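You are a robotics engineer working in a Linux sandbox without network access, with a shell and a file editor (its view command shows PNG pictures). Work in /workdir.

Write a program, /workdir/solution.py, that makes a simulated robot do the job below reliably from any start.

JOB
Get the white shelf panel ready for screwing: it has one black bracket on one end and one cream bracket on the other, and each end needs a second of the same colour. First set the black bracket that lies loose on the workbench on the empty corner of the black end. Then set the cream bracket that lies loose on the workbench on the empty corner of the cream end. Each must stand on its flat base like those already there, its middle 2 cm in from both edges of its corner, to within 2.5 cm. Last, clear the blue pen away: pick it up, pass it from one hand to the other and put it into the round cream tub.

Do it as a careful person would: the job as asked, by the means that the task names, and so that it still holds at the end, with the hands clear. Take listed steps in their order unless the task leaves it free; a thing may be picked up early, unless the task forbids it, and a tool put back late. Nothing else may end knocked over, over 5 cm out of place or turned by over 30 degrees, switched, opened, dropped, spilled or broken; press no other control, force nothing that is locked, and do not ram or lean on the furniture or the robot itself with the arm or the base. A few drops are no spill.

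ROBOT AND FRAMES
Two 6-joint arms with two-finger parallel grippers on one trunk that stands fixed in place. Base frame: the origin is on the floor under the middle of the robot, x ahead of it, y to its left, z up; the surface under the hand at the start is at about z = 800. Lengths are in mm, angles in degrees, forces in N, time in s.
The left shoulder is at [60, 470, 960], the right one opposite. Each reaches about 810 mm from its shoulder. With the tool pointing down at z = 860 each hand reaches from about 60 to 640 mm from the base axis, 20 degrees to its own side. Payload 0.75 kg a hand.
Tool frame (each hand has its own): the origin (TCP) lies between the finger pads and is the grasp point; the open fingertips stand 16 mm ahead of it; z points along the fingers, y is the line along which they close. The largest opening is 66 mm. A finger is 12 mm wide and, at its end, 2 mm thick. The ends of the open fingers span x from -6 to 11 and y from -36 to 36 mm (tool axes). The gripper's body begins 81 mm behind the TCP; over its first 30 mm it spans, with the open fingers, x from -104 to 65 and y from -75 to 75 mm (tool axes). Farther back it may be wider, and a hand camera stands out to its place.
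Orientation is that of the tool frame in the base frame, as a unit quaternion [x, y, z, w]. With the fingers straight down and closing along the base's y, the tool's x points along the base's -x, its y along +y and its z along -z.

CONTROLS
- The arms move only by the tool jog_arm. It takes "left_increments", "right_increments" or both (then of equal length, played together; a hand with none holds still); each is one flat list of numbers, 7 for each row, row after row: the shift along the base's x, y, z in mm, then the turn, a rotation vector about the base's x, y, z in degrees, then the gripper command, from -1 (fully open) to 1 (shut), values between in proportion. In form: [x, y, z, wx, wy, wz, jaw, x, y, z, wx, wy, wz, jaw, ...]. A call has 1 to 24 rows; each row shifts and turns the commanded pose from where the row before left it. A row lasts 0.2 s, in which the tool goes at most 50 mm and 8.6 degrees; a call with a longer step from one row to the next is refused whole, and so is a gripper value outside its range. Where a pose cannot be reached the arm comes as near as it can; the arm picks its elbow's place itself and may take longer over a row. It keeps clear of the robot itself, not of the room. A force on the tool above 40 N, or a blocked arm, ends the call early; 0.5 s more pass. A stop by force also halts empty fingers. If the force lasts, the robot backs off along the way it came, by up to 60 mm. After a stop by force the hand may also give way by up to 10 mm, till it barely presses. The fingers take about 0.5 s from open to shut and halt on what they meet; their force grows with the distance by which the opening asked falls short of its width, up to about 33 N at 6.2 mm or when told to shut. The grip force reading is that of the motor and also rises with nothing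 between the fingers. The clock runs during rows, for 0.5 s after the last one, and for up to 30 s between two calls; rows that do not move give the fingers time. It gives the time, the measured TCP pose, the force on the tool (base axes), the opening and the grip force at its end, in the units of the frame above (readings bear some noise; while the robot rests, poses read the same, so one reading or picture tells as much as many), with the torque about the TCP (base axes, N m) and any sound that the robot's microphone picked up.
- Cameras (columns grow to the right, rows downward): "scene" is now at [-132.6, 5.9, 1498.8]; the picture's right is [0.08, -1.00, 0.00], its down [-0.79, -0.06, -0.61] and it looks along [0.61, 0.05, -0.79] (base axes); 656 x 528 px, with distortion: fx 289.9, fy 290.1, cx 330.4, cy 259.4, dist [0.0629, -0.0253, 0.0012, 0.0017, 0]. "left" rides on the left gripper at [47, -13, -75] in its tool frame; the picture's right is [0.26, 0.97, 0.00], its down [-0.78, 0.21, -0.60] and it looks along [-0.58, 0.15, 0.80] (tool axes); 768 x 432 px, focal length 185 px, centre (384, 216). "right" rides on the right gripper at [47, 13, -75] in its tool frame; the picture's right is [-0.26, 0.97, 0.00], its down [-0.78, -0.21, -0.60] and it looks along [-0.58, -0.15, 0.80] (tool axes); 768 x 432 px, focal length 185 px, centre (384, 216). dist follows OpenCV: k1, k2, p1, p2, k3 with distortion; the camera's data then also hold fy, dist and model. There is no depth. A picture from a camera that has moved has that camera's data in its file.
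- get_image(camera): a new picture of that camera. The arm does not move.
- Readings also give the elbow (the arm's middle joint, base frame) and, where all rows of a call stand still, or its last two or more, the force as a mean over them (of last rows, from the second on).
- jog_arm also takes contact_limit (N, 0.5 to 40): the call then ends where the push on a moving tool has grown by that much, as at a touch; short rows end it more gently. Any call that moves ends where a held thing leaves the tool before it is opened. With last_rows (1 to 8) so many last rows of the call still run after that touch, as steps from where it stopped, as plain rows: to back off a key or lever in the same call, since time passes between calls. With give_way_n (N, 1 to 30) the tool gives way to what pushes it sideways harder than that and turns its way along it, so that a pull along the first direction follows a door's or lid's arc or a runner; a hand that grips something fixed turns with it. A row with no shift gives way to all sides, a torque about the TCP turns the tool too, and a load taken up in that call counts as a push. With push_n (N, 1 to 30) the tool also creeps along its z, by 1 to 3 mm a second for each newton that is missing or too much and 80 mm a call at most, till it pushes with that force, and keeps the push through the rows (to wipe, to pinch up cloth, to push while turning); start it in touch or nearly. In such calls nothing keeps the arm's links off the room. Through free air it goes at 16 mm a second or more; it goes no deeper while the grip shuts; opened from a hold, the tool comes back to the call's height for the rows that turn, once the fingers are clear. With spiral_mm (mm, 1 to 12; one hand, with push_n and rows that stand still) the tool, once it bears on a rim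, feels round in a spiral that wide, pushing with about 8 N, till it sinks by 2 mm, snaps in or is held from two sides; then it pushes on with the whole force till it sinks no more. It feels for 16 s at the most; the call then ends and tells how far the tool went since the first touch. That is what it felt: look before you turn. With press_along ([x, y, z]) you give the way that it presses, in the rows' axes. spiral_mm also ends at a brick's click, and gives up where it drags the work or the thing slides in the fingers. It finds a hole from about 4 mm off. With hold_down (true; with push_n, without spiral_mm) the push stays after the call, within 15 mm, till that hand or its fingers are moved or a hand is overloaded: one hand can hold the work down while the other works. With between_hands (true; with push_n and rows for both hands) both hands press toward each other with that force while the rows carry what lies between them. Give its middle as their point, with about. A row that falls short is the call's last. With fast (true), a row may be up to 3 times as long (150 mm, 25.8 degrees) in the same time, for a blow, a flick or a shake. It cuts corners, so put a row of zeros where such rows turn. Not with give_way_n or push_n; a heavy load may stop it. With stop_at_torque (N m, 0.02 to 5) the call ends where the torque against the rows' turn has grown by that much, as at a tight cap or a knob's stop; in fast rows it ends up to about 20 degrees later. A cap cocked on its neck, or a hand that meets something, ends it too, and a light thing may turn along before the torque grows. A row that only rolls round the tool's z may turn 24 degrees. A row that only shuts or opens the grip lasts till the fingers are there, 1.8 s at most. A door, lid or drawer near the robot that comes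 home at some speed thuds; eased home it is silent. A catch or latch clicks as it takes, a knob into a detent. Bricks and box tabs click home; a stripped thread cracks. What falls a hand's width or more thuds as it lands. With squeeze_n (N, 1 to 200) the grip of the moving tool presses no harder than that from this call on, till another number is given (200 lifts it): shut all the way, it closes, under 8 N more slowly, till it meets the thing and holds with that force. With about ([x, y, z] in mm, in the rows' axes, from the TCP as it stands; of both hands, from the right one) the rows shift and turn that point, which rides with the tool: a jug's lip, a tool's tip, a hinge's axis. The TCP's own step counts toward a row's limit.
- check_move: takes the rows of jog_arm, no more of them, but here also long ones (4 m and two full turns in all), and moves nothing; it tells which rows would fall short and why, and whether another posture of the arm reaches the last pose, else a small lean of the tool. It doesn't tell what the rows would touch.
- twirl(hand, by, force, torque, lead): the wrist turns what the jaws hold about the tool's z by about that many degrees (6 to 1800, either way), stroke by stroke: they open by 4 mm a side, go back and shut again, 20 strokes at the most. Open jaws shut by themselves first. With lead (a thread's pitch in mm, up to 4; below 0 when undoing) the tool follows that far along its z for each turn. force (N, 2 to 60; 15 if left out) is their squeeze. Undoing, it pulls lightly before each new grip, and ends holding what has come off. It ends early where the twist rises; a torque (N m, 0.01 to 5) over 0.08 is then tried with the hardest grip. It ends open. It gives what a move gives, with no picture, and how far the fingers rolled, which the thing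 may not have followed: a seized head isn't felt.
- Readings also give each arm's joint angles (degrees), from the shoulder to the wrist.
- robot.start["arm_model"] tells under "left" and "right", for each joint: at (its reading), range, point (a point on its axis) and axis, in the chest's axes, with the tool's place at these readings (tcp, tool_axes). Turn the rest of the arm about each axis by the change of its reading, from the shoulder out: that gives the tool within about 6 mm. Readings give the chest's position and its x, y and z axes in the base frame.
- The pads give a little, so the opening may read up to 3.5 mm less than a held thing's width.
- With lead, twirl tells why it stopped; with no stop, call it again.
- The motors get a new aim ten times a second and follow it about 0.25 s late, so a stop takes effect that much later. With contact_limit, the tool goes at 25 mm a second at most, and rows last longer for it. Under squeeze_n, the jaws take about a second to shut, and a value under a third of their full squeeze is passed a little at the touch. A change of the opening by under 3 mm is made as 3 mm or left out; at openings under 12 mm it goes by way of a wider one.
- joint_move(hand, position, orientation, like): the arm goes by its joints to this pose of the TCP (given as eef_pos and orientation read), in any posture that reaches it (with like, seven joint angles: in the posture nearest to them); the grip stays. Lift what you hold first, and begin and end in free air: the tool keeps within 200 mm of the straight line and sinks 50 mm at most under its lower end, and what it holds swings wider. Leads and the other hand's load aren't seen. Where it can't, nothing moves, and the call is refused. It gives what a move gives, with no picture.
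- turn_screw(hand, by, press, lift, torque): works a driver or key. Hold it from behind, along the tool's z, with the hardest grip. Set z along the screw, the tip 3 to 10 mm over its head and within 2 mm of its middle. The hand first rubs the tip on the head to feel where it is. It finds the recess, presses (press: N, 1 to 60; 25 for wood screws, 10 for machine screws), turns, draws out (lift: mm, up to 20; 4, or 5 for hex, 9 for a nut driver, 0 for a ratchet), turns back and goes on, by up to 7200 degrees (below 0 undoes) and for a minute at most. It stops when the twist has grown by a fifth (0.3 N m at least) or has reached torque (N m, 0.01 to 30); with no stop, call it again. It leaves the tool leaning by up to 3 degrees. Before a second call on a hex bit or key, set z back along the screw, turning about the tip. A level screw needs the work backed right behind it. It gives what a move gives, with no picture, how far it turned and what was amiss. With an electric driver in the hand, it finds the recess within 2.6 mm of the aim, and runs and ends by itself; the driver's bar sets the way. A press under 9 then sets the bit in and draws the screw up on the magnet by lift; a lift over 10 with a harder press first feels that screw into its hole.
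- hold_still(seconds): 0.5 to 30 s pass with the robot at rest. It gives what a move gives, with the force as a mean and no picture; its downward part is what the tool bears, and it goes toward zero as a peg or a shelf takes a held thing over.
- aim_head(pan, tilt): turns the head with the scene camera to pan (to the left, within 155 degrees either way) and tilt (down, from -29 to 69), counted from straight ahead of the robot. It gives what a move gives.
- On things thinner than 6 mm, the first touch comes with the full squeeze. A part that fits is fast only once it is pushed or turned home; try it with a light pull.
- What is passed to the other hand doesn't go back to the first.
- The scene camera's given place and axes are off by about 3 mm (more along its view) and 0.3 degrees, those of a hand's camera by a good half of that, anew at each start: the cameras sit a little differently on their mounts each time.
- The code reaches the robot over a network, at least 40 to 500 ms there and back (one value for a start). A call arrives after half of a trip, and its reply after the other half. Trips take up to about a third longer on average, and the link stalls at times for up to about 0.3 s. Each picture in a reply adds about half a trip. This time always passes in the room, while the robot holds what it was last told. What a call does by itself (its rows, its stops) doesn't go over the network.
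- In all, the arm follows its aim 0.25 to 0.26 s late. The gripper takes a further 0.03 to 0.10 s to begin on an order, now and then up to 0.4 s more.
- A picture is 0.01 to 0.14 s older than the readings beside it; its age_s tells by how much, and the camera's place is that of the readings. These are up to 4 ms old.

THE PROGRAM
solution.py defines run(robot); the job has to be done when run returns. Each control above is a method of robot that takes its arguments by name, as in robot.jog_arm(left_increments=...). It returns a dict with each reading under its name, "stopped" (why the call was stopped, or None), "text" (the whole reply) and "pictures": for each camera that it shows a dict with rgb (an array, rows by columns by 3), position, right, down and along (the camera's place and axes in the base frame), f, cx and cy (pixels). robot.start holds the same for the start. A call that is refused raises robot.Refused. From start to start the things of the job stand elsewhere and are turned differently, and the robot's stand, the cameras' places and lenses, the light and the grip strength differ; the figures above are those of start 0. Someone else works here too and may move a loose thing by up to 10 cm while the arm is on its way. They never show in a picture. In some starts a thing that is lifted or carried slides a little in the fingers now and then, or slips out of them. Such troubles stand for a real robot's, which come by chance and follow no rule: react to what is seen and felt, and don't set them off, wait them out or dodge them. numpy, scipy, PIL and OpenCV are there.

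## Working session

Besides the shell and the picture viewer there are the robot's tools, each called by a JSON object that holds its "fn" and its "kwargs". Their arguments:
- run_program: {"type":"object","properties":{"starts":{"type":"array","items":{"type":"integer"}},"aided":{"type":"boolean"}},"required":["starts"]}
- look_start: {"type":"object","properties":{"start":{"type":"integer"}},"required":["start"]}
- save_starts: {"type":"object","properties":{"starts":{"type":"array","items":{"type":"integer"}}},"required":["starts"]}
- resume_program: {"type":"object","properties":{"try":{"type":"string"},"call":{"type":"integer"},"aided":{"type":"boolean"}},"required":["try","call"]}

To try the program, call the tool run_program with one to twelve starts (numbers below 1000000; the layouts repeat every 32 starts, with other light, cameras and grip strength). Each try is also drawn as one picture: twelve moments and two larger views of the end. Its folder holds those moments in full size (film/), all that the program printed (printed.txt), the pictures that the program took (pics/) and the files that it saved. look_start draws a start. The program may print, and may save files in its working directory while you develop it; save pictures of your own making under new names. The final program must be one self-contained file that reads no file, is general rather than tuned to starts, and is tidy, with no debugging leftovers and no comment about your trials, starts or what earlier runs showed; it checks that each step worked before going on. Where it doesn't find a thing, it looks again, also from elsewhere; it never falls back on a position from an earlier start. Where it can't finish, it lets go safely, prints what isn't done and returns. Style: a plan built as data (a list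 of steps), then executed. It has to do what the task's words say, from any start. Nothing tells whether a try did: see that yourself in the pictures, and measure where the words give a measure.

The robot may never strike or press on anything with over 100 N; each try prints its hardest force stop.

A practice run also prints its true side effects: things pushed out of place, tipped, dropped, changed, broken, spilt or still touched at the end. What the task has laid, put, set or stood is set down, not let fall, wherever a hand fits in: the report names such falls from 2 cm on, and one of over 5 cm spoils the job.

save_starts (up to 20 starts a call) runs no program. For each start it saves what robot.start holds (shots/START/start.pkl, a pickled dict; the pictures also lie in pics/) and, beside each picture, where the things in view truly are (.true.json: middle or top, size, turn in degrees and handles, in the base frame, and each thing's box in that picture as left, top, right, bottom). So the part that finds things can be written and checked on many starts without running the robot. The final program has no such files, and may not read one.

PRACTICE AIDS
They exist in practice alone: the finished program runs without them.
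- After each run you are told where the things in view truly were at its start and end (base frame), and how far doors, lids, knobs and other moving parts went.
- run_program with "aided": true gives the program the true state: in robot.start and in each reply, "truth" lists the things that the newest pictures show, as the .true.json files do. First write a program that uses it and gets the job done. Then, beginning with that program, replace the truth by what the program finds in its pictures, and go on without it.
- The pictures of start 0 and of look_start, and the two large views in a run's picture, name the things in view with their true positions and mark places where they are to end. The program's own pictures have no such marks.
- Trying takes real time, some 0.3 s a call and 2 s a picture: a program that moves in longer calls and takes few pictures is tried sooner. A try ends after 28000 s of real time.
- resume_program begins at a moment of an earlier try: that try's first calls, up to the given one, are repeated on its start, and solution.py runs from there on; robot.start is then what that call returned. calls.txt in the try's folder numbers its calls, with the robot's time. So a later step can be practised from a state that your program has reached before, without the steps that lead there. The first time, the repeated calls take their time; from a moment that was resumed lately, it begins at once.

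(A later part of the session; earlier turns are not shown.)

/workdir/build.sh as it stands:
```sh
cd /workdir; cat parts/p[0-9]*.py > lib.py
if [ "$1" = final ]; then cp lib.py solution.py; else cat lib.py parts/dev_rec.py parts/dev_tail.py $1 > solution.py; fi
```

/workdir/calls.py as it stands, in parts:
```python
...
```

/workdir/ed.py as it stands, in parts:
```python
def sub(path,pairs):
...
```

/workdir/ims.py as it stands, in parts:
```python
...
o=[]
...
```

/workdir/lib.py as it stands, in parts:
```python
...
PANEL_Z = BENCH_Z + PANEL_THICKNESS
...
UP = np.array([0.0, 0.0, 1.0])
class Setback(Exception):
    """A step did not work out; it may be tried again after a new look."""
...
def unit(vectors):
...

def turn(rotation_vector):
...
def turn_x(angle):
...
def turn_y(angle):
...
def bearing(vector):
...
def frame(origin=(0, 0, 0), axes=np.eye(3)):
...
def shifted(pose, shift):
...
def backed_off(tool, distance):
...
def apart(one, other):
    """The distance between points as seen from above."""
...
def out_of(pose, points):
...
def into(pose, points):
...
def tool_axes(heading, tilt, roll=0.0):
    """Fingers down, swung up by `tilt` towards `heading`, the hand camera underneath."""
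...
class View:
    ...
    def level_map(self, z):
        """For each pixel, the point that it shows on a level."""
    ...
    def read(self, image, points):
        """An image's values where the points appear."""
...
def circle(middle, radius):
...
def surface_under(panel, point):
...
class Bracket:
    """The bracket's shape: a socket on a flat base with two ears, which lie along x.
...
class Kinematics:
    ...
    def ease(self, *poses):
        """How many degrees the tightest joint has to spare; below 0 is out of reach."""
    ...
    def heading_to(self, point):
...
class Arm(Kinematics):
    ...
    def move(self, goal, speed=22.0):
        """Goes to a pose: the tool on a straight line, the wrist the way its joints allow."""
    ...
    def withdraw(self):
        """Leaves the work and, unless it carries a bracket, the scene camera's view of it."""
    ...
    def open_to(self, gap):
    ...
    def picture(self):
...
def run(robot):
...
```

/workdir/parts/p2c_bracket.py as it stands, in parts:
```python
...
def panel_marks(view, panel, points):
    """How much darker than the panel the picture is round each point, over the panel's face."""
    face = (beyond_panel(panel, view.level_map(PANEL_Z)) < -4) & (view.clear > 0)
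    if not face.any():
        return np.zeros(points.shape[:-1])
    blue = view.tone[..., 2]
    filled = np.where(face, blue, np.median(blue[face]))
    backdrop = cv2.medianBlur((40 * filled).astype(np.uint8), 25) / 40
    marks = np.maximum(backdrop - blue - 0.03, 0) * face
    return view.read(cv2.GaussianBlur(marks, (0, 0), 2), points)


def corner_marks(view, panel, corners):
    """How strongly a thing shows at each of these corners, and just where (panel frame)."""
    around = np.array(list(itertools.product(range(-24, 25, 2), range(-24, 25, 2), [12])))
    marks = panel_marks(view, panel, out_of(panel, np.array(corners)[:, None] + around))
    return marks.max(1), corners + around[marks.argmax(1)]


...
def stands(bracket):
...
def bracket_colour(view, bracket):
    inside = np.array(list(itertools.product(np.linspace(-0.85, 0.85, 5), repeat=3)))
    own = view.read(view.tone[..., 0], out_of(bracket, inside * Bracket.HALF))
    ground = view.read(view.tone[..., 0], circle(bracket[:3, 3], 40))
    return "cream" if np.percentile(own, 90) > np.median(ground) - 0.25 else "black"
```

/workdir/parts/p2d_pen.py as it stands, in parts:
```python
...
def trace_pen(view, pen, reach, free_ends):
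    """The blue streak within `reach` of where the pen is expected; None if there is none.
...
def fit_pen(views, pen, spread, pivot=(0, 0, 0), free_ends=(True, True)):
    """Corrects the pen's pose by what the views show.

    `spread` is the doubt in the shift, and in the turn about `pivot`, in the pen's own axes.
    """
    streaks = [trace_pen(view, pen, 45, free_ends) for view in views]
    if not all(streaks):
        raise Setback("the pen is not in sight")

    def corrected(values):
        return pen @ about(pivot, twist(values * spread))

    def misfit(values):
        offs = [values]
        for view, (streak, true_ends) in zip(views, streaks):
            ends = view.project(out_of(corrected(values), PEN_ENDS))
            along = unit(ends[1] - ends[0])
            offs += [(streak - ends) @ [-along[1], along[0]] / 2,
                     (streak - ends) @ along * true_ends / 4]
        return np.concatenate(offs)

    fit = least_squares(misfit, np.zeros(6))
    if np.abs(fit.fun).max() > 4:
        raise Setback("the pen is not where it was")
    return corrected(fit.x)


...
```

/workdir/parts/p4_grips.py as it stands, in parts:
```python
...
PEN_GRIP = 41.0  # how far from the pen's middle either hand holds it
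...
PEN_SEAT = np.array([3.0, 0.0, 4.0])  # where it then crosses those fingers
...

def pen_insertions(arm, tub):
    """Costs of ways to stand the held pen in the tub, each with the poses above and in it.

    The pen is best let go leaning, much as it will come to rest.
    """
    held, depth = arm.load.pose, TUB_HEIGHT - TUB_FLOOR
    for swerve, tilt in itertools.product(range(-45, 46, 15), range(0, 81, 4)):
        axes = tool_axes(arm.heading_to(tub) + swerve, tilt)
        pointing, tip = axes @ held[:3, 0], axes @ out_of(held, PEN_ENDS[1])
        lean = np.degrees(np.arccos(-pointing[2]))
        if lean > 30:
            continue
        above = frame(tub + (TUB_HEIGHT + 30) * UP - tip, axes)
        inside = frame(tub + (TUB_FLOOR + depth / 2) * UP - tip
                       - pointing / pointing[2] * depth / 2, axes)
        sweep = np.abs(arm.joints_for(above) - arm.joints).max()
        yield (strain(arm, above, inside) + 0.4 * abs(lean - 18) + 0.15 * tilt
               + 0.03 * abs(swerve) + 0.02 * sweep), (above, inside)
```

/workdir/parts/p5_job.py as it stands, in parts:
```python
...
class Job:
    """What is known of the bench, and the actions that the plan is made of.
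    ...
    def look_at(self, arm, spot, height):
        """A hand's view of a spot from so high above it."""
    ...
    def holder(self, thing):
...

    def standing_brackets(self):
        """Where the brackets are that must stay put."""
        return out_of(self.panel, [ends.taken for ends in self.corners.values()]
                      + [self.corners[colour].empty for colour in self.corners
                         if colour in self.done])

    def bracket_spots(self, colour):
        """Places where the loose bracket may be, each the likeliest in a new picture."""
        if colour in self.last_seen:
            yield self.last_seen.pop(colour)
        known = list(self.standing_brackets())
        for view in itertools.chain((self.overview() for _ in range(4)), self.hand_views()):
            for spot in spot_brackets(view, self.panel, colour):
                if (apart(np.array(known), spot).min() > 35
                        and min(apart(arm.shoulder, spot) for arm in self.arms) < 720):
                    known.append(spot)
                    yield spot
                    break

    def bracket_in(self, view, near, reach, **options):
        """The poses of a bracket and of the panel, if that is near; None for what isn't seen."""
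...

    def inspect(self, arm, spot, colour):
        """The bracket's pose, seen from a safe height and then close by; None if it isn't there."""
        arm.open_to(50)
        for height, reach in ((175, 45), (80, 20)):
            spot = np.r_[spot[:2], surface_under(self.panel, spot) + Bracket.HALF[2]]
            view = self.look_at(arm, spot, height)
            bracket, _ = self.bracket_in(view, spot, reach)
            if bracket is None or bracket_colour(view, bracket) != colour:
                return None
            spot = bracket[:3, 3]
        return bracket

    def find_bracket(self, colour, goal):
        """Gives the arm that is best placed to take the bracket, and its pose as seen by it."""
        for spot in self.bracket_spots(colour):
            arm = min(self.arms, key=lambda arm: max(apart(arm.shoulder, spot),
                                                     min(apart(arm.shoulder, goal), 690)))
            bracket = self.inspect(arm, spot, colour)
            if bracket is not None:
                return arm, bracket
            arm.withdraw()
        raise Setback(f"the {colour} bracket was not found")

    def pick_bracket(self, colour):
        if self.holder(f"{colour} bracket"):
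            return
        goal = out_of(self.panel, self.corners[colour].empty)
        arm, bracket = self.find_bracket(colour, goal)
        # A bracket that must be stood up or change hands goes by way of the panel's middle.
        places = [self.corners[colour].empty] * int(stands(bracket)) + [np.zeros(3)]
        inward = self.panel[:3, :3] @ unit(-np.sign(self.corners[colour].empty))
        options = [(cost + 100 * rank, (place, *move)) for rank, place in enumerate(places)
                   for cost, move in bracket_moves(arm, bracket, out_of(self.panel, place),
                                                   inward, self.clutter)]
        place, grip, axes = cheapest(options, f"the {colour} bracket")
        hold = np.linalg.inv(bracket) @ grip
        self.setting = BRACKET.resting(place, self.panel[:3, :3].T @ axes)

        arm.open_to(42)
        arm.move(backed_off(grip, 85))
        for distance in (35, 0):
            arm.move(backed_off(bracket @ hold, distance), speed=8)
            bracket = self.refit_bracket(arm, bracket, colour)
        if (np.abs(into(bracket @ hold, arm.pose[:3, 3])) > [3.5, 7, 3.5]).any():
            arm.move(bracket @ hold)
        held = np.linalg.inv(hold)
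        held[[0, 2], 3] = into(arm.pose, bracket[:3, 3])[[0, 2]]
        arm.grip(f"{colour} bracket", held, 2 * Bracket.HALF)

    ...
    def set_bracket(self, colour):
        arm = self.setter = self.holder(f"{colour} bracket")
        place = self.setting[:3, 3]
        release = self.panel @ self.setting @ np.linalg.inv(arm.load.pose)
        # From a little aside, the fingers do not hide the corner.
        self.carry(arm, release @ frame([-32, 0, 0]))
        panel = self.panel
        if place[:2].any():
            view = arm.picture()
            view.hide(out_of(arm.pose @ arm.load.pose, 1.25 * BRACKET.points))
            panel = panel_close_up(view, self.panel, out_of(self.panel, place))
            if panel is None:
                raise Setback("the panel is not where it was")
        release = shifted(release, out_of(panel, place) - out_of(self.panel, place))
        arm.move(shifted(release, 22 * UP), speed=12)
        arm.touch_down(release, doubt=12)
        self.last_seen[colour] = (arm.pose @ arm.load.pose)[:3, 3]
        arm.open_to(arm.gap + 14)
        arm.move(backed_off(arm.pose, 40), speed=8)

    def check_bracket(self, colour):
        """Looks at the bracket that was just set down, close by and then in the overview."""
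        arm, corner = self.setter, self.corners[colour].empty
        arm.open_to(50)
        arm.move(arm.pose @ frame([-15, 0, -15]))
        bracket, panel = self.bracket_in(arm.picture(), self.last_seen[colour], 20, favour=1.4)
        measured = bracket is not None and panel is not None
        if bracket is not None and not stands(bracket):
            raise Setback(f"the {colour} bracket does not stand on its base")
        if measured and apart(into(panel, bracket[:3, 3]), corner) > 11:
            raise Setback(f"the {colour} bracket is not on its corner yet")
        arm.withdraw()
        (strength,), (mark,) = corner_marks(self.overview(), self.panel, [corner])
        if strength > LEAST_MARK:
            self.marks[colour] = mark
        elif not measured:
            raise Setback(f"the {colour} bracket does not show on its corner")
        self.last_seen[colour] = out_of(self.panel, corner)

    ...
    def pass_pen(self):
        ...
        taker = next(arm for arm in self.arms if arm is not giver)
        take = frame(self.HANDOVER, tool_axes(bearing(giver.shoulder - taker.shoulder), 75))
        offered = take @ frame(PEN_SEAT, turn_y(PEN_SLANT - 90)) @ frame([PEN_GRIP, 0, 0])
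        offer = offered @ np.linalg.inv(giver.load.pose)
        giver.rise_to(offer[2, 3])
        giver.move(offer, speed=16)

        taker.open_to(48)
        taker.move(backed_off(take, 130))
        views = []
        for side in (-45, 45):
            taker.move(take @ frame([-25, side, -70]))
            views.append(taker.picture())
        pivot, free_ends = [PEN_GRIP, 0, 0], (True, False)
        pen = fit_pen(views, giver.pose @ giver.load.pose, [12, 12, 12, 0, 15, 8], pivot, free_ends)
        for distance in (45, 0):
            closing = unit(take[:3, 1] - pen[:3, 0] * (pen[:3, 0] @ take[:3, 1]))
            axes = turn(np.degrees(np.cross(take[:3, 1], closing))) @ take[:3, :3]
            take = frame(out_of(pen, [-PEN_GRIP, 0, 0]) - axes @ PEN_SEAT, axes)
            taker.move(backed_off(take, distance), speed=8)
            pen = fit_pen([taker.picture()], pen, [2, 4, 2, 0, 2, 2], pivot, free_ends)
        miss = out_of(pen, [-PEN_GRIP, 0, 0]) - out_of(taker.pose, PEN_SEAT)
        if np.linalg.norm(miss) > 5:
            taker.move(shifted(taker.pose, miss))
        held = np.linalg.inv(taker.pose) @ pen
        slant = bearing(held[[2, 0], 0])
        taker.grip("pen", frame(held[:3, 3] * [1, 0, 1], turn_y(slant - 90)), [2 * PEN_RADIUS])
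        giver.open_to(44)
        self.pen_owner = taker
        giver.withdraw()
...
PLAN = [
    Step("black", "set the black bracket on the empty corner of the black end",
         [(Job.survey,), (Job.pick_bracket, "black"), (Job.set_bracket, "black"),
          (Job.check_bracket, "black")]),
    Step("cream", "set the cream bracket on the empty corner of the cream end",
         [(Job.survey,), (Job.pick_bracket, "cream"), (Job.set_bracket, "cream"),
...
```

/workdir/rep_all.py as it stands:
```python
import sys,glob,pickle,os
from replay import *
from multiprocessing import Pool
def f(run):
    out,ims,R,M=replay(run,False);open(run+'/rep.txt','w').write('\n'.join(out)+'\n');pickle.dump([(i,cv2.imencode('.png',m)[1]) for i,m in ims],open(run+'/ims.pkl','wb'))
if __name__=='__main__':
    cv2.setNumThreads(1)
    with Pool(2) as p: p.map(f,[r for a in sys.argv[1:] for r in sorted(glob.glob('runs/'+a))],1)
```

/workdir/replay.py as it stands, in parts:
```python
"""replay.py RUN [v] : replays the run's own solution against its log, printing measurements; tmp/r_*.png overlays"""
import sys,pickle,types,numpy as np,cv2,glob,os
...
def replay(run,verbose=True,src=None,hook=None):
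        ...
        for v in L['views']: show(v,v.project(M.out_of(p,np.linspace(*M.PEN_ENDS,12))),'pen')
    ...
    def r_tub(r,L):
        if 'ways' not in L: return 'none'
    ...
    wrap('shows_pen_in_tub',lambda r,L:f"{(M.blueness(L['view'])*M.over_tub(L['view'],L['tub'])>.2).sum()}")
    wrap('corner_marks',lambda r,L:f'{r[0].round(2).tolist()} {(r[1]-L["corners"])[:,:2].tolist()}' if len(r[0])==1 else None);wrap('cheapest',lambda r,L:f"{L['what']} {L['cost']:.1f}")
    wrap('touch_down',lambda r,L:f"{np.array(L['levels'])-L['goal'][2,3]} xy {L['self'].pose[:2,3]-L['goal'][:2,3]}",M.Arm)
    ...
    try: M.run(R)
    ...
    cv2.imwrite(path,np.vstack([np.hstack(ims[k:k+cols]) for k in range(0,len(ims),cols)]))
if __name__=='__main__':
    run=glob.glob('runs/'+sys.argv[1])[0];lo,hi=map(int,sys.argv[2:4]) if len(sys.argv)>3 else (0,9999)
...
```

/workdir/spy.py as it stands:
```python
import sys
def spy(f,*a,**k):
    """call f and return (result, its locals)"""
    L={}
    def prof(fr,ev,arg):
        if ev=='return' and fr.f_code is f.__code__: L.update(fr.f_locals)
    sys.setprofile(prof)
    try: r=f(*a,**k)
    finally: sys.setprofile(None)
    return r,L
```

{"fn": "run_program", "kwargs": {"starts": [0,3,5,7,8,9], "aided": true}}

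```text
start 0: the program ran to its end; ended at 279 s after 166 calls; force stops 0; side effects: none; picture: runs/009_start0/film.png
truly, at the start (base frame, mm): shelf bracket middle [331.0, -171.0, 809.0], turned 134.0 degrees; shelf panel face top [382.0, 107.0, 810.0], turned -45.0 degrees; shelf bracket middle [453.0, 240.0, 809.0], turned -90.0 degrees; ballpoint pen middle [324.0, -27.0, 804.0], turned 95.0 degrees; screw tub middle [625.0, 298.0, 843.0], turned -90.0 degrees; shelf panel middle [382.0, 107.0, 805.0], turned -45.0 degrees; drill shaving middle [256.0, 300.0, 803.0], turned 126.0 degrees; shelf bracket middle [242.0, 191.0, 819.0], turned -90.0 degrees; crumpled paper wipe middle [435.0, 507.0, 812.0], its own corners [[419.0, 555.0, 808.0], [402.0, 450.0, 805.0], [475.0, 461.0, 813.0], [450.0, 568.0, 815.0]], 67% lying open; shelf bracket middle [529.0, 21.0, 819.0], turned -135.0 degrees; steel pincers middle [443.0, 542.0, 805.0], turned -155.0 degrees; spray button middle [705.0, 240.0, 915.0], slid to -0.0 (shut 0.0, open 4.0); pincers handle middle [448.0, 556.0, 804.0], turned to 0.0 degrees (shut 0.0, open 30.0); sprayer collar middle [705.0, 240.0, 898.0], turned 110.0 degrees; marking gauge strip middle [556.0, 546.0, 804.0], turned -102.0 degrees; small spray bottle middle [705.0, 240.0, 851.0], turned 110.0 degrees
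truly, at the end (base frame, mm): shelf bracket middle [457.0, -30.0, 819.0], turned -179.0 degrees; shelf panel face top [383.0, 107.0, 810.0], turned -45.0 degrees; shelf bracket middle [304.0, 252.0, 819.0], turned -90.0 degrees; ballpoint pen middle [605.0, 313.0, 868.0], turned -31.0 degrees; screw tub middle [625.0, 298.0, 843.0], turned -90.0 degrees; crumpled paper wipe middle [435.0, 507.0, 812.0], its own corners [[419.0, 555.0, 808.0], [402.0, 450.0, 805.0], [475.0, 461.0, 813.0], [450.0, 568.0, 815.0]], 67% lying open; pincers handle middle [448.0, 556.0, 804.0], turned to 0.0 degrees (shut 0.0, open 30.0); steel pincers middle [443.0, 542.0, 805.0], turned -155.0 degrees; screw box middle [365.0, 679.0, 828.0], turned -66.0 degrees; plastic sliver middle [479.0, 651.0, 803.0], turned -61.0 degrees; shelf bracket middle [243.0, 191.0, 819.0], turned -90.0 degrees; marking gauge strip middle [556.0, 546.0, 804.0], turned -102.0 degrees; long drawer board middle [626.0, -354.0, 885.0], turned -6.0 degrees; drawer frame middle [617.0, -605.0, 870.0], turned -93.0 degrees; long drawer board middle [626.0, -352.0, 875.0], turned -6.0 degrees; long drawer board middle [628.0, -353.0, 865.0], turned -6.0 degrees
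truly, parts that move: spray button slides from 0 (shut) to 4 (open) mm: -0 at the start, -0 to -0 on the way, -0 at the end; pincers handle turns from 0 (shut) to 30 (open) degrees: 0 at the start, 0 to 0 on the way, 0 at the end; tape hook slides from 0 (shut) to 400 (open) mm: -0 at the start, -0 to -0 on the way, -0 at the end; tape lock slides from 0 (shut) to 7 (open) mm: 0 at the start, 0 to 0 on the way, 0 at the end

start 3: the program ran to its end; ended at 327 s after 223 calls; force stops 0; side effects: none; picture: runs/009_start3/film.png
truly, at the start (base frame, mm): shelf bracket middle [410.0, -386.0, 809.0], turned -168.0 degrees; shelf panel face top [382.0, -143.0, 810.0], turned -45.0 degrees; shelf bracket middle [452.0, -10.0, 809.0], turned -90.0 degrees; ballpoint pen middle [324.0, -277.0, 804.0], turned 95.0 degrees; screw tub middle [614.0, -59.0, 843.0], turned 178.0 degrees; shelf bracket middle [242.0, -59.0, 819.0], turned -90.0 degrees; shelf panel middle [382.0, -143.0, 805.0], turned -45.0 degrees; crumpled paper wipe middle [435.0, 257.0, 812.0], its own corners [[419.0, 305.0, 808.0], [402.0, 200.0, 805.0], [475.0, 211.0, 813.0], [450.0, 318.0, 815.0]], 67% lying open; shelf bracket middle [529.0, -229.0, 819.0], turned -135.0 degrees; steel pincers middle [443.0, 292.0, 805.0], turned -155.0 degrees; pincers handle middle [448.0, 306.0, 804.0], turned to -0.0 degrees (shut 0.0, open 30.0); long drawer board middle [626.0, -604.0, 885.0], turned -6.0 degrees; long drawer board middle [626.0, -602.0, 875.0], turned -6.0 degrees; spray button middle [705.0, -10.0, 915.0], slid to -0.0 (shut 0.0, open 4.0); long drawer board middle [628.0, -603.0, 865.0], turned -6.0 degrees; sprayer collar middle [705.0, -10.0, 898.0],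 turned 110.0 degrees
truly, at the end (base frame, mm): shelf bracket middle [459.0, -287.0, 819.0], turned 104.0 degrees; shelf panel face top [382.0, -143.0, 810.0], turned -45.0 degrees; shelf bracket middle [310.0, 0.0, 819.0], turned -75.0 degrees; ballpoint pen middle [603.0, -42.0, 869.0], turned -22.0 degrees; screw tub middle [614.0, -59.0, 843.0], turned 178.0 degrees; screw box middle [364.0, 429.0, 828.0], turned -66.0 degrees; notched plastic strip middle [414.0, 536.0, 801.0], turned -64.0 degrees; plastic sliver middle [479.0, 401.0, 803.0], turned -61.0 degrees; pincers handle middle [448.0, 306.0, 804.0], turned to -0.0 degrees (shut 0.0, open 30.0); steel pincers middle [443.0, 292.0, 805.0], turned -155.0 degrees; crumpled paper wipe middle [435.0, 257.0, 812.0], its own corners [[419.0, 305.0, 808.0], [402.0, 200.0, 805.0], [475.0, 211.0, 813.0], [450.0, 318.0, 815.0]], 67% lying open; long drawer board middle [626.0, -604.0, 885.0], turned -6.0 degrees; long drawer board middle [626.0, -602.0, 875.0], turned -6.0 degrees; marking gauge strip middle [556.0, 296.0, 804.0], turned -102.0 degrees; long drawer board middle [628.0, -603.0, 865.0], turned -6.0 degrees; long drawer board middle [627.0, -599.0, 855.0], turned -6.0 degrees
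truly, parts that move: pincers handle turns from 0 (shut) to 30 (open) degrees: -0 at the start, -0 to -0 on the way, -0 at the end; spray button slides from 0 (shut) to 4 (open) mm: -0 at the start, -0 to -0 on the way, -0 at the end; tape hook slides from 0 (shut) to 400 (open) mm: -0 at the start, -0 to -0 on the way, -0 at the end; battery release button slides from 0 (shut) to 4 (open) mm: -0 at the start, -0 to -0 on the way, -0 at the end
Setback: the pen is not in sight
Setback: the cream bracket has moved off its corner

start 5: the program ran to its end; ended at 271 s after 161 calls; force stops 0; side effects: none; picture: runs/009_start5/film.png
truly, at the start (base frame, mm): shelf bracket middle [307.0, -323.0, 809.0], turned -46.0 degrees; shelf panel face top [382.0, -93.0, 810.0], turned -45.0 degrees; shelf bracket middle [453.0, 40.0, 809.0], turned -90.0 degrees; ballpoint pen middle [324.0, -227.0, 804.0], turned 95.0 degrees; screw tub middle [633.0, 118.0, 843.0], turned 92.0 degrees; shelf bracket middle [242.0, -9.0, 819.0], turned -90.0 degrees; shelf panel middle [382.0, -93.0, 805.0], turned -45.0 degrees; shelf bracket middle [529.0, -179.0, 819.0], turned -135.0 degrees; crumpled paper wipe middle [435.0, 308.0, 812.0], its own corners [[419.0, 355.0, 808.0], [402.0, 250.0, 805.0], [475.0, 261.0, 813.0], [450.0, 368.0, 815.0]], 67% lying open; wrist loop middle [669.0, -216.0, 803.0]; tape measure middle [671.0, -144.0, 818.0], turned 50.0 degrees; steel pincers middle [443.0, 342.0, 805.0], turned -155.0 degrees; pincers handle middle [448.0, 356.0, 804.0], turned to -0.0 degrees (shut 0.0, open 30.0); spray button middle [705.0, 41.0, 915.0], slid to -0.0 (shut 0.0, open 4.0)
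truly, at the end (base frame, mm): shelf bracket middle [461.0, -234.0, 819.0], turned -75.0 degrees; shelf panel face top [383.0, -93.0, 810.0], turned -45.0 degrees; shelf bracket middle [309.0, 52.0, 819.0], turned -91.0 degrees; ballpoint pen middle [630.0, 131.0, 860.0], turned -40.0 degrees; screw tub middle [633.0, 118.0, 843.0], turned 92.0 degrees; screw box middle [364.0, 480.0, 828.0], turned -66.0 degrees; notched plastic strip middle [414.0, 586.0, 801.0], turned -64.0 degrees; plastic sliver middle [479.0, 451.0, 803.0], turned -61.0 degrees; pincers handle middle [448.0, 356.0, 804.0], turned to -0.0 degrees (shut 0.0, open 30.0); crumpled paper wipe middle [435.0, 308.0, 812.0], its own corners [[419.0, 355.0, 808.0], [402.0, 250.0, 805.0], [475.0, 261.0, 813.0], [450.0, 368.0, 815.0]], 67% lying open; steel pincers middle [443.0, 342.0, 805.0], turned -155.0 degrees; long drawer board middle [626.0, -553.0, 885.0], turned -6.0 degrees; long drawer board middle [626.0, -551.0, 875.0], turned -6.0 degrees; marking gauge strip middle [556.0, 346.0, 804.0], turned -102.0 degrees; long drawer board middle [628.0, -553.0, 865.0], turned -6.0 degrees; long drawer board middle [627.0, -549.0, 855.0], turned -6.0 degrees
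truly, parts that move: pincers handle turns from 0 (shut) to 30 (open) degrees: -0 at the start, -0 to -0 on the way, -0 at the end; spray button slides from 0 (shut) to 4 (open) mm: -0 at the start, -0 to -0 on the way, -0 at the end; tape hook slides from 0 (shut) to 400 (open) mm: -0 at the start, -0 to -0 on the way, -0 at the end; tape lock slides from 0 (shut) to 7 (open) mm: 0 at the start, 0 to 0 on the way, 0 at the end

start 7: the program ran to its end; ended at 313 s after 181 calls; force stops 0; side effects: none; picture: runs/009_start7/film.png
truly, at the start (base frame, mm): shelf bracket middle [432.0, -314.0, 809.0], turned -105.0 degrees; shelf panel face top [382.0, -93.0, 810.0], turned -45.0 degrees; shelf bracket middle [453.0, 40.0, 809.0], turned -90.0 degrees; ballpoint pen middle [324.0, -227.0, 804.0], turned 95.0 degrees; screw tub middle [614.0, 82.0, 843.0], turned -167.0 degrees; shelf bracket middle [242.0, -9.0, 819.0], turned -90.0 degrees; shelf panel middle [382.0, -93.0, 805.0], turned -45.0 degrees; crumpled paper wipe middle [435.0, 308.0, 812.0], its own corners [[419.0, 355.0, 808.0], [402.0, 250.0, 805.0], [475.0, 261.0, 813.0], [450.0, 368.0, 815.0]], 67% lying open; shelf bracket middle [529.0, -179.0, 819.0], turned -135.0 degrees; steel pincers middle [443.0, 342.0, 805.0], turned -155.0 degrees; pincers handle middle [448.0, 356.0, 804.0], turned to -0.0 degrees (shut 0.0, open 30.0)
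truly, at the end (base frame, mm): shelf bracket middle [459.0, -236.0, 819.0], turned -90.0 degrees; shelf panel face top [382.0, -93.0, 810.0], turned -45.0 degrees; shelf bracket middle [307.0, 52.0, 819.0], turned -90.0 degrees; ballpoint pen middle [603.0, 102.0, 865.0], turned 40.0 degrees; screw tub middle [614.0, 82.0, 843.0], turned -168.0 degrees; screw box middle [364.0, 480.0, 828.0], turned -66.0 degrees; notched plastic strip middle [414.0, 586.0, 801.0], turned -64.0 degrees; plastic sliver middle [479.0, 451.0, 803.0], turned -61.0 degrees; pincers handle middle [448.0, 356.0, 804.0], turned to -0.0 degrees (shut 0.0, open 30.0); crumpled paper wipe middle [435.0, 308.0, 812.0], its own corners [[419.0, 355.0, 808.0], [402.0, 250.0, 805.0], [475.0, 261.0, 813.0], [450.0, 368.0, 815.0]], 67% lying open; steel pincers middle [443.0, 342.0, 805.0], turned -155.0 degrees; long drawer board middle [626.0, -553.0, 885.0], turned -6.0 degrees; long drawer board middle [626.0, -551.0, 875.0], turned -6.0 degrees; marking gauge strip middle [556.0, 346.0, 804.0], turned -102.0 degrees; long drawer board middle [628.0, -553.0, 865.0], turned -6.0 degrees; long drawer board middle [627.0, -549.0, 855.0], turned -6.0 degrees
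truly, parts that move: pincers handle turns from 0 (shut) to 30 (open) degrees: -0 at the start, -0 to -0 on the way, -0 at the end; tape hook slides from 0 (shut) to 400 (open) mm: -0 at the start, -0 to -0 on the way, -0 at the end; spray button slides from 0 (shut) to 4 (open) mm: -0 at the start, -0 to -0 on the way, -0 at the end; tape lock slides from 0 (shut) to 7 (open) mm: 0 at the start, 0 to 0 on the way, 0 at the end
Setback: the pen is not where it was

start 8: the program ran to its end; ended at 251 s after 166 calls; force stops 0; side effects: none; picture: runs/009_start8/film.png
truly, at the start (base frame, mm): shelf bracket middle [429.0, -313.0, 809.0], turned 4.0 degrees; shelf panel face top [382.0, -43.0, 810.0], turned -45.0 degrees; shelf bracket middle [453.0, 90.0, 809.0], turned -90.0 degrees; ballpoint pen middle [324.0, -177.0, 804.0], turned 95.0 degrees; screw tub middle [641.0, 185.0, 843.0], turned 67.0 degrees; shelf panel middle [382.0, -43.0, 805.0], turned -45.0 degrees; shelf bracket middle [242.0, 41.0, 819.0], turned -90.0 degrees; drill shaving middle [255.0, 150.0, 803.0], turned 126.0 degrees; shelf bracket middle [529.0, -129.0, 819.0], turned -135.0 degrees; crumpled paper wipe middle [435.0, 357.0, 812.0], its own corners [[419.0, 405.0, 808.0], [402.0, 300.0, 805.0], [475.0, 311.0, 813.0], [450.0, 418.0, 815.0]], 67% lying open; tape measure middle [671.0, -94.0, 818.0], turned 50.0 degrees; wrist loop middle [669.0, -166.0, 803.0]; steel pincers middle [443.0, 392.0, 805.0], turned -155.0 degrees
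truly, at the end (base frame, mm): shelf bracket middle [460.0, -183.0, 819.0], turned -72.0 degrees; shelf panel face top [383.0, -43.0, 810.0], turned -45.0 degrees; shelf bracket middle [307.0, 104.0, 819.0], turned -90.0 degrees; ballpoint pen middle [624.0, 175.0, 864.0], turned 48.0 degrees; screw tub middle [641.0, 185.0, 843.0], turned 67.0 degrees; screw box middle [365.0, 529.0, 828.0], turned -66.0 degrees; crumpled paper wipe middle [435.0, 357.0, 812.0], its own corners [[419.0, 405.0, 808.0], [402.0, 300.0, 805.0], [475.0, 311.0, 813.0], [450.0, 418.0, 815.0]], 67% lying open; pincers handle middle [448.0, 406.0, 804.0], turned to 0.0 degrees (shut 0.0, open 30.0); steel pincers middle [443.0, 392.0, 805.0], turned -155.0 degrees; plastic sliver middle [479.0, 501.0, 803.0], turned -61.0 degrees; notched plastic strip middle [414.0, 636.0, 801.0], turned -64.0 degrees; long drawer board middle [626.0, -504.0, 885.0], turned -6.0 degrees; long drawer board middle [626.0, -502.0, 875.0], turned -6.0 degrees; marking gauge strip middle [556.0, 396.0, 804.0], turned -102.0 degrees; long drawer board middle [628.0, -503.0, 865.0], turned -6.0 degrees; long drawer board middle [627.0, -499.0, 855.0], turned -6.0 degrees
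truly, parts that move: pincers handle turns from 0 (shut) to 30 (open) degrees: 0 at the start, 0 to 0 on the way, 0 at the end; spray button slides from 0 (shut) to 4 (open) mm: -0 at the start, -0 to -0 on the way, -0 at the end; tape lock slides from 0 (shut) to 7 (open) mm: 0 at the start, 0 to 0 on the way, 0 at the end; tape hook slides from 0 (shut) to 400 (open) mm: -0 at the start, -0 to -0 on the way, -0 at the end

start 9: the program ran to its end; ended at 351 s after 231 calls; force stops 0; side effects: bracket was pushed out of place; picture: runs/009_start9/film.png
truly, at the start (base frame, mm): shelf bracket middle [387.0, -375.0, 809.0], turned -27.0 degrees; shelf panel face top [382.0, -93.0, 810.0], turned -45.0 degrees; shelf bracket middle [453.0, 40.0, 809.0], turned -90.0 degrees; ballpoint pen middle [324.0, -227.0, 804.0], turned 95.0 degrees; screw tub middle [618.0, 7.0, 843.0], turned -2.0 degrees; shelf bracket middle [242.0, -9.0, 819.0], turned -90.0 degrees; shelf panel middle [382.0, -93.0, 805.0], turned -45.0 degrees; shelf bracket middle [529.0, -179.0, 819.0], turned -135.0 degrees; crumpled paper wipe middle [435.0, 308.0, 812.0], its own corners [[419.0, 355.0, 808.0], [402.0, 250.0, 805.0], [475.0, 261.0, 813.0], [450.0, 368.0, 815.0]], 67% lying open; wrist loop middle [669.0, -216.0, 803.0]; tape measure middle [671.0, -144.0, 818.0], turned 50.0 degrees; spray button middle [705.0, 41.0, 915.0], slid to -0.0 (shut 0.0, open 4.0); steel pincers middle [443.0, 342.0, 805.0], turned -155.0 degrees; sprayer collar middle [705.0, 41.0, 898.0], turned 110.0 degrees; pincers handle middle [448.0, 356.0, 804.0], turned to -0.0 degrees (shut 0.0, open 30.0)
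truly, at the end (base frame, mm): shelf bracket middle [425.0, -324.0, 809.0], turned -32.0 degrees; shelf panel face top [383.0, -93.0, 810.0], turned -45.0 degrees; shelf bracket middle [311.0, 51.0, 819.0], turned -92.0 degrees; ballpoint pen middle [602.0, 2.0, 862.0], turned -57.0 degrees; screw tub middle [618.0, 7.0, 843.0], turned -2.0 degrees; screw box middle [364.0, 480.0, 828.0], turned -66.0 degrees; notched plastic strip middle [414.0, 586.0, 801.0], turned -64.0 degrees; plastic sliver middle [479.0, 451.0, 803.0], turned -61.0 degrees; pincers handle middle [448.0, 356.0, 804.0], turned to -0.0 degrees (shut 0.0, open 30.0); crumpled paper wipe middle [435.0, 308.0, 812.0], its own corners [[419.0, 355.0, 808.0], [402.0, 250.0, 805.0], [475.0, 261.0, 813.0], [450.0, 368.0, 815.0]], 67% lying open; steel pincers middle [443.0, 342.0, 805.0], turned -155.0 degrees; long drawer board middle [626.0, -553.0, 885.0], turned -6.0 degrees; shelf bracket middle [458.0, -236.0, 819.0], turned 108.0 degrees; long drawer board middle [626.0, -551.0, 875.0], turned -6.0 degrees; long drawer board middle [628.0, -553.0, 865.0], turned -6.0 degrees; marking gauge strip middle [556.0, 346.0, 804.0], turned -102.0 degrees
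truly, parts that move: spray button slides from 0 (shut) to 4 (open) mm: -0 at the start, -0 to -0 on the way, -0 at the end; pincers handle turns from 0 (shut) to 30 (open) degrees: -0 at the start, -0 to -0 on the way, -0 at the end; tape hook slides from 0 (shut) to 400 (open) mm: -0 at the start, -0 to -0 on the way, -0 at the end; battery release button slides from 0 (shut) to 4 (open) mm: -0 at the start, -0 to -0 on the way, -0 at the end; tape lock slides from 0 (shut) to 7 (open) mm: 0 at the start, 0 to 0 on the way, 0 at the end
Setback: the black bracket is not where it was
Setback: the right arm stopped in row 19 (right hand): the held thing left the tool; the commanded pose is now the measured one
Setback: the panel is not where it was
```

```bash
cd /workdir && OMP_NUM_THREADS=1 python rep_all.py '009_*'; python odd.py '009*' | cut -c1-110; head -28 runs/009_start9/rep.txt | cut -c1-110;  grep -B3 ">>>" runs/009_start3/rep.txt runs/009_start7/rep.txt -h | cut -c1-130; grep -h corner_m runs/009_start3/rep.txt | cut -d' ' -f1,3- | tr '\n' ' '; grep -h cheapest runs/009*/rep.txt | awk '{printf "%s %s; ",$4,$NF}'
```

```text
009_start0 max force [(24, 49), (24, 103), (25, 106)]
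009_start3 max force [(25, 145), (27, 131), (28, 129)]
009_start5 max force [(24, 52), (25, 54), (26, 153)]
009_start7 max force [(26, 156), (27, 172), (27, 173)]
009_start8 max force [(23, 40), (23, 57), (27, 58)]
009_start9 58 jog_arm stopped in row 19 (right hand): the held thing left the tool; the commanded pose is now 
009_start9 max force [(25, 51), (25, 122), (25, 222)]
10 fit_bracket sup 86 black up=1 yaw 148 d [-4.3  8.7 -2.1] err [-4. 11. -2.]
13 fit_bracket sup 73 black up=1 yaw 147 d [18.8 12.7 -1. ] err [-8. -6. -1.]
13 cheapest the black bracket -1.1
17 fit_bracket sup -33 cream up=1 yaw -122 d [12.4  5.8  2.8] err [-11. -22.   2.]
17 >>> Setback: the black bracket is not where it was
28 panel_close_up n 2 rot [  2.9   1.8 -48.2]
28 fit_bracket sup 106 black up=1 yaw 144 d [-3.4  4.5  0.3] err [-5.  9.  1.]
31 fit_bracket sup 105 cream up=1 yaw 147 d [ 2.  -7.1 -1. ] err [-3.  2. -1.]
39 fit_bracket sup 44 cream up=0 yaw 121 d [-9.8 25.5 -2.7] err [ 41. 365.  -2.]
46 panel_close_up n 25 rot [  0.7   2.9 -47.3]
46 fit_bracket sup 95 black up=1 yaw 41 d [-31.3  22.7   1.6] err [-2.  9. -8.]
49 panel_close_up n 24 rot [  0.1   2.4 -48.3]
49 fit_bracket sup 74 black up=1 yaw 44 d [-0.6 -8.5  0.1] err [-3.  0.  1.]
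49 cheapest the black bracket 0.6
53 panel_close_up n 18 rot [  0.7   3.2 -48.5]
53 fit_bracket sup 78 black up=1 yaw 44 d [ 2.5 -2.2  1.9] err [-0. -2.  2.]
55 panel_close_up n 10 rot [  0.8   3.1 -48.8]
55 fit_bracket sup 70 black up=1 yaw 43 d [ 0.9 -1.8  0.2] err [ 2. -3.  0.]
56 grip right gap 18.4 held [ 3.5  0.  14.3] q [ 31.  41.  72.   2.  57. -14.] tilt 10
58 >>> Setback: the right arm stopped in row 19 (right hand): the held thing left the tool; the commanded pose
70 panel_close_up n 3 rot [  2.9   1.9 -48.2]
70 fit_bracket sup 106 cream up=1 yaw 146 d [-3.9  4.9 -0.4] err [-6. 10. -0.]
77 panel_close_up n 32 rot [  1.9   3.  -47.3]
77 fit_bracket sup 70 black up=1 yaw 1 d [ 9.3 -4.2  2.8] err [-8.  7.  3.]
80 panel_close_up n 26 rot [  1.    3.  -48.1]
80 fit_bracket sup 81 black up=1 yaw -0 d [ 3.9 -5.1  0.2] err [-4.  2.  1.]
80 cheapest the black bracket -2.1
84 panel_close_up n 20 rot [  1.5   2.5 -48.2]
96 cheapest the pen 0.0
100 fit_pen x [  2.8 -11.2  -0.7  -0.    0.    1.5] res 0.7 ends [[1, 1]] err [ -1. -13.  -0.]
102 fit_pen unseen
102 >>> Setback: the pen is not in sight
109 corner_marks [1.2100000381469727] [[-8.0, 4.0]]
109 corner_marks [0.47999998927116394] [[-12.0, 0.0]]
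109 >>> Setback: the cream bracket has moved off its corner
--
110 grip right gap 7.9 held [-38.   -0.   11.7] q [  40.   21.  111.    0.   48. -138.] tilt 1
120 fit_pen x [ 26.7  -6.5 -30.7  -0.    6.9  13.5] res 2.9 ends [[1, 0], [1, 0]] err [ -1.  -0. -20.]
122 fit_pen x [ -3.8 -16.6   1.   -0.    1.1  -5.1] res 4.2 ends [[1, 0]] err [-14.  -2. -19.]
122 >>> Setback: the pen is not where it was
46 [1.1399999856948853] [[-8.0, 2.0]] 49 [1.1299999952316284] [[-6.0, 2.0]] 90 [0.44999998807907104] [[2.0, 0.0]] 93 [1.149999976158142] [[-6.0, 2.0]] 93 [0.44999998807907104] [[4.0, 0.0]] 109 [1.2100000381469727] [[-8.0, 4.0]] 109 [0.47999998927116394] [[-12.0, 0.0]] 113 [1.1100000143051147] [[-6.0, 2.0]] 151 [0.5099999904632568] [[2.0, 2.0]] 154 [1.1100000143051147] [[-6.0, 2.0]] 154 [0.5] [[2.0, 2.0]] 221 [1.1100000143051147] [[-6.0, 2.0]] 221 [0.5] [[2.0, 2.0]] black 10.1; cream -2.8; pen 0.0; tub 10.3; black -1.8; cream 2.1; pen 0.0; cream -2.9; pen 0.0; tub 21.8; black -2.4; cream 1.4; pen 0.0; tub 10.7; black -2.8; cream 1.4; pen 0.0; tub 11.1; black 0.5; cream -0.9; pen 0.0; tub 11.0; black -1.1; black 0.6; black -2.1; cream 1.4; pen 0.0; tub 17.0; 
```

```bash
cd /workdir && python calls.py 009_start7 105 123 t;python calls.py 009_start3 93 110 t; python calls.py 009_start9 5 30 t; python ims.py 3 448 009_start9:31r,70r:250,80,280 009_start9:39:200,50,380 009_start7:118r,120r,122r:200,20,400
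```

```text
109 right []
118 left [('pen', 368, -25, 944, -73, 40)]
120 left []
122 left []
93 scene []
96 right []
100 right []
102 right [('pen', 344, -363, 805, -87, 90)]
109 scene []
6 scene [('ket', 387, -375, 809, -27, 0), ('ket', 453, 40, 809, -90, 0), ('pen', 324, -227, 804, 95, 90), ('tub', 618, 7, 843, -2, 0)]
7 scene []
10 right [('ket', 529, -179, 819, -135, 0), ('nel', 382, -93, 805, -45, 0)]
13 right [('ket', 409, -346, 809, -30, 0)]
17 right [('ket', 425, -324, 809, -32, 0)]
24 scene []
25 scene []
28 right []
```

View /workdir/tmp/a.png

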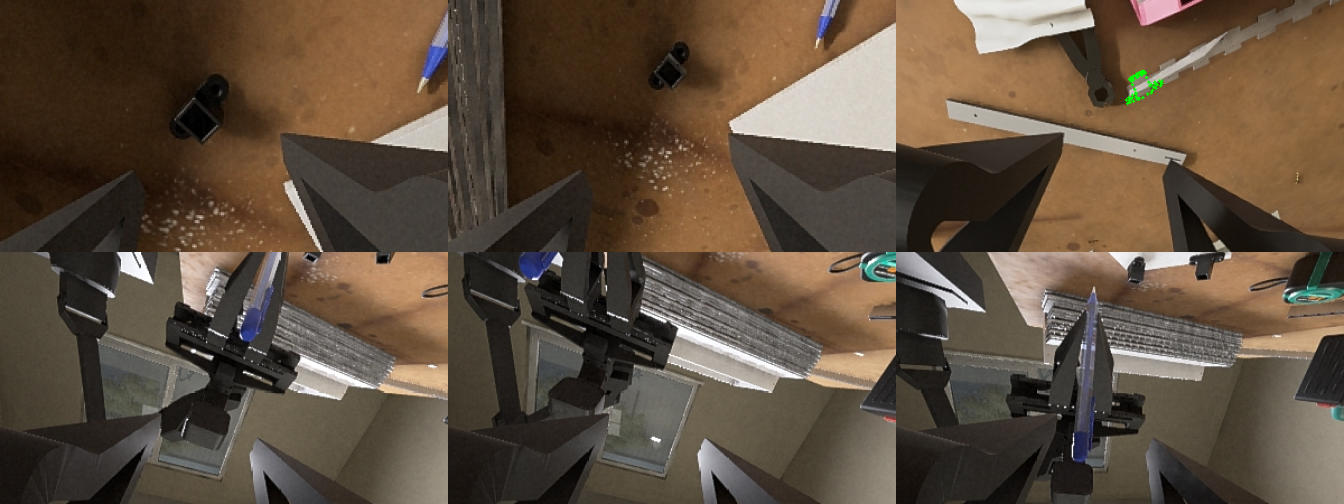

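```bash
cd /workdir && cat > t_col.py <<'E'
from replay import *
from multiprocessing import Pool
def f(run):
    S=[]
    def hook(name,r,L,R,M):
        if name=='fit_bracket' and L['support']>45:
            p=L['pose'];v=L['view'];c=[t for t in R.truth if t['name']=='shelf bracket' and np.linalg.norm(p[:3,3]-t['centre'])<25]
            if not c: return
            inside=np.array(list(M.itertools.product(np.linspace(-.85,.85,5),repeat=3)))*M.Bracket.HALF
            own=v.read(v.tone,M.out_of(p,inside));ring=M.circle(p[:3,3],40);g=v.read(v.tone,ring)[v.read(v.clear,ring)>.9]
            S.append([int(run[5:8]),int(run.split('start')[1]),R.i,c[0]['centre'][2]>815,*(np.percentile(own,[25,50,75],axis=0)-np.median(g,0))[:,[0,1]].T.ravel(),np.median(own[:,1])])
    replay(run,False,hook=hook);return S
if __name__=='__main__':
    with Pool(2) as p: S=np.array(sum(p.map(f,sorted(glob.glob('runs/009*')),1),[]))
    np.set_printoptions(precision=2,suppress=True)
    for on in(0,1):
        X=S[S[:,3]==on];X=X[np.argsort(X[:,8])];k=np.diff(X[:,8]).argmax()+1
        for Y in(X[:k],X[k:]): print(on,len(Y),Y[:,4:].min(0),Y[:,4:].max(0))
E
OMP_NUM_THREADS=1 python t_col.py
```

```text
0 26 [-2.42 -1.79 -1.2  -2.21 -1.75 -0.99  2.52] [-1.18 -0.84 -0.37 -1.07 -0.63 -0.15  4.09]
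0 24 [-0.84 -0.19  0.16 -0.69 -0.09  0.4   4.54] [0.5  0.52 0.56 0.72 0.74 0.81 5.58]
1 14 [-2.43 -1.65 -1.26 -2.25 -1.52 -1.07  3.28] [-1.33 -1.19 -0.82 -1.14 -0.98 -0.59  4.21]
1 7 [-0.83 -0.31  0.03 -0.9  -0.33  0.03  4.76] [-0.24  0.1   0.48 -0.1   0.3   0.72  5.21]
```

```bash
cd /workdir && python - <<'E'
from ed import sub
sub('parts/p2c_bracket.py',[
(("    ground = view.read(view.tone[..., 0], circle",None),'''    around = circle(bracket[:3, 3], 40)
    ground = view.read(view.tone[..., 0], around)[view.read(view.clear, around) > 0.9]
    return "black" if len(ground) and np.median(own) < np.median(ground) - 0.57 else "cream"

'''),
("    return marks.max(1), corners + around[marks.argmax(1)]\n",'''    weights = (marks + 1e-3) ** 3
    return marks.max(1), corners + weights @ around / weights.sum(1, keepdims=True)
'''),("view.level_map(PANEL_Z)) < -4)","view.level_map(PANEL_Z)) < -6)")])
sub('parts/p2d_pen.py',[("trace_pen(view, pen, 45, free_ends)","trace_pen(view, pen, 35 + 2 * max(spread[:3]), free_ends)")])
sub('parts/p5_job.py',[
("        known = list(self.standing_brackets())\n","        tried = []\n"),
("                if (apart(np.array(known), spot).min() > 35\n","                if (apart(self.standing_brackets(), spot).min() > 45\n                        and all(apart(other, spot) > 18 for other in tried)\n"),
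("known.append","tried.append"),
(("    def inspect(self","    def pick_bracket"),'''    def inspect(self, arm, spot, colour):
        """As bracket_in, from a safe height and then close by; None if the loose one isn't there."""
        arm.open_to(50)
        for height, reach in ((175, 45), (80, 25)):
            spot = np.r_[spot[:2], surface_under(self.panel, spot) + Bracket.HALF[2]]
            view = self.look_at(arm, spot, height)
            bracket, panel = self.bracket_in(view, spot, reach)
            if bracket is None or bracket_colour(view, bracket) != colour:
                return None
            spot = bracket[:3, 3]
            if apart(self.standing_brackets(panel), spot).min() < 35:
                return None
        return bracket, panel

    def find_bracket(self, colour):
        """Inspects likely places, each with the arm that could best take the bracket from it."""
        goal = out_of(self.panel, self.corners[colour].empty)
        for spot in self.bracket_spots(colour):
            arm = min(self.arms, key=lambda arm: max(apart(arm.shoulder, spot),
                                                     min(apart(arm.shoulder, goal), 690)))
            found = self.inspect(arm, spot, colour)
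            if found:
                return arm, *found
            arm.withdraw()
        raise Setback(f"the {colour} bracket was not found")

    def is_on_corner(self, colour, bracket, panel):
        return (bracket is not None and panel is not None and stands(bracket)
                and apart(into(panel, bracket[:3, 3]), self.corners[colour].empty) < 11)

'''),
("        goal = out_of(self.panel, self.corners[colour].empty)\n        arm, bracket = self.find_bracket(colour, goal)\n",
'''        arm, bracket, panel = self.find_bracket(colour)
        self.setter = arm
        if self.is_on_corner(colour, bracket, panel):
            self.last_seen[colour] = bracket[:3, 3]
            return
'''),
("        arm = self.setter = self.holder(f\"{colour} bracket\")\n","        arm = self.holder(f\"{colour} bracket\")\n        if not arm:\n            return\n"),
("if measured and apart(into(panel, bracket[:3, 3]), corner) > 11:","if measured and not self.is_on_corner(colour, bracket, panel):"),
(("    def standing_brackets","    def bracket_spots"),'''    def standing_brackets(self, panel=None):
        """Where the brackets are that must stay put."""
        places = [corners.taken for corners in self.corners.values()]
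        places += [corners.empty for colour, corners in self.corners.items() if colour in self.done]
        return out_of(self.panel if panel is None else panel, places)

'''),
(("        taker.move(backed_off(take, 130))","        miss = out_of"),'''        taker.move(backed_off(take, 150))
        pen, pivot, free_ends = giver.pose @ giver.load.pose, [PEN_GRIP, 0, 0], (True, False)
        for stances, spread in (([(-10, -50, -115), (-10, 50, -115)], [20, 20, 20, 0, 15, 8]),
                                ([(-20, 35, -60), (-20, -35, -60)], [8, 8, 8, 0, 8, 5]),
                                ([(0, 0, -45)], [2, 5, 2, 0, 2, 2]),
                                ([(0, 0, 0)], [2, 4, 2, 0, 2, 2])):
            views = []
            for stance in stances:
                taker.move(taking_pose(pen, take) @ frame(stance), speed=12)
                views.append(taker.picture())
            pen = fit_pen(views, pen, spread, pivot, free_ends)
'''),
])
sub('parts/p4_grips.py',[("def pen_insertions",'''def taking_pose(pen, like):
    """The tool's pose for taking over a pen that is held out, turned as little from `like` as may be."""
    closing = unit(like[:3, 1] - pen[:3, 0] * (pen[:3, 0] @ like[:3, 1]))
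    axes = turn(np.degrees(np.cross(like[:3, 1], closing))) @ like[:3, :3]
    return frame(out_of(pen, [-PEN_GRIP, 0, 0]) - axes @ PEN_SEAT, axes)


def pen_insertions''')])
sub('replay.py',[("f'{r[0].round(2).tolist()} {(r[1]-L[\"corners\"])[:,:2].tolist()}'","f'{r[0][0]:.2f} {(r[1]-L[\"corners\"])[0,:2]}'")])
E
cat > parts/inj1.py <<'E'

# dev: provoke mishaps, chosen by the start pose
def _inject(robot):
    k=int(abs(robot.start['left_eef_pos'][0])*10)
    once=set()
    set0=Job.set_bracket
    def set_bracket(self,colour):
        arm=self.holder(f"{colour} bracket")
        if colour not in once and arm:
            once.add(colour);p=arm.pose
            arm.move(shifted(p,45*UP))
            opts=[turn_x(65),turn_x(-65)] if colour=='black' else [turn_y(-85),turn_y(85)]
            at=self.panel[:3,3]+([-40,-150,45] if colour=='black' else [0,0,55])
            g=max((frame(at,tool_axes(h,0)@o) for o in opts for h in range(0,360,15)),key=lambda g:min(arm.ease(g),15)-.05*abs(bearing(g[:3,2])-arm.heading_to(at)))
            arm.move(shifted(g,90*UP));arm.move(shifted(g,15*UP));arm.open_to(60);arm.move(shifted(arm.pose,90*UP));raise Setback('INJECTED drop')
        set0(self,colour)
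    put0=Job.put_pen
    def put_pen(self):
        arm=self.holder('pen')
        if 'pen' not in once and arm:
            once.add('pen');arm.open_to(30);raise Setback('INJECTED drop')
        put0(self)
    for s in PLAN:
        for i,a in enumerate(s.actions):
            s.actions[i]=({set0:set_bracket,put0:put_pen}.get(a[0],a[0]),*a[1:])
_run2=run
def run(robot):
    _inject(robot);_run2(robot)
E
sh build.sh parts/inj1.py; python -c "import solution"; python --version
```

```text
Python 3.13.15
```

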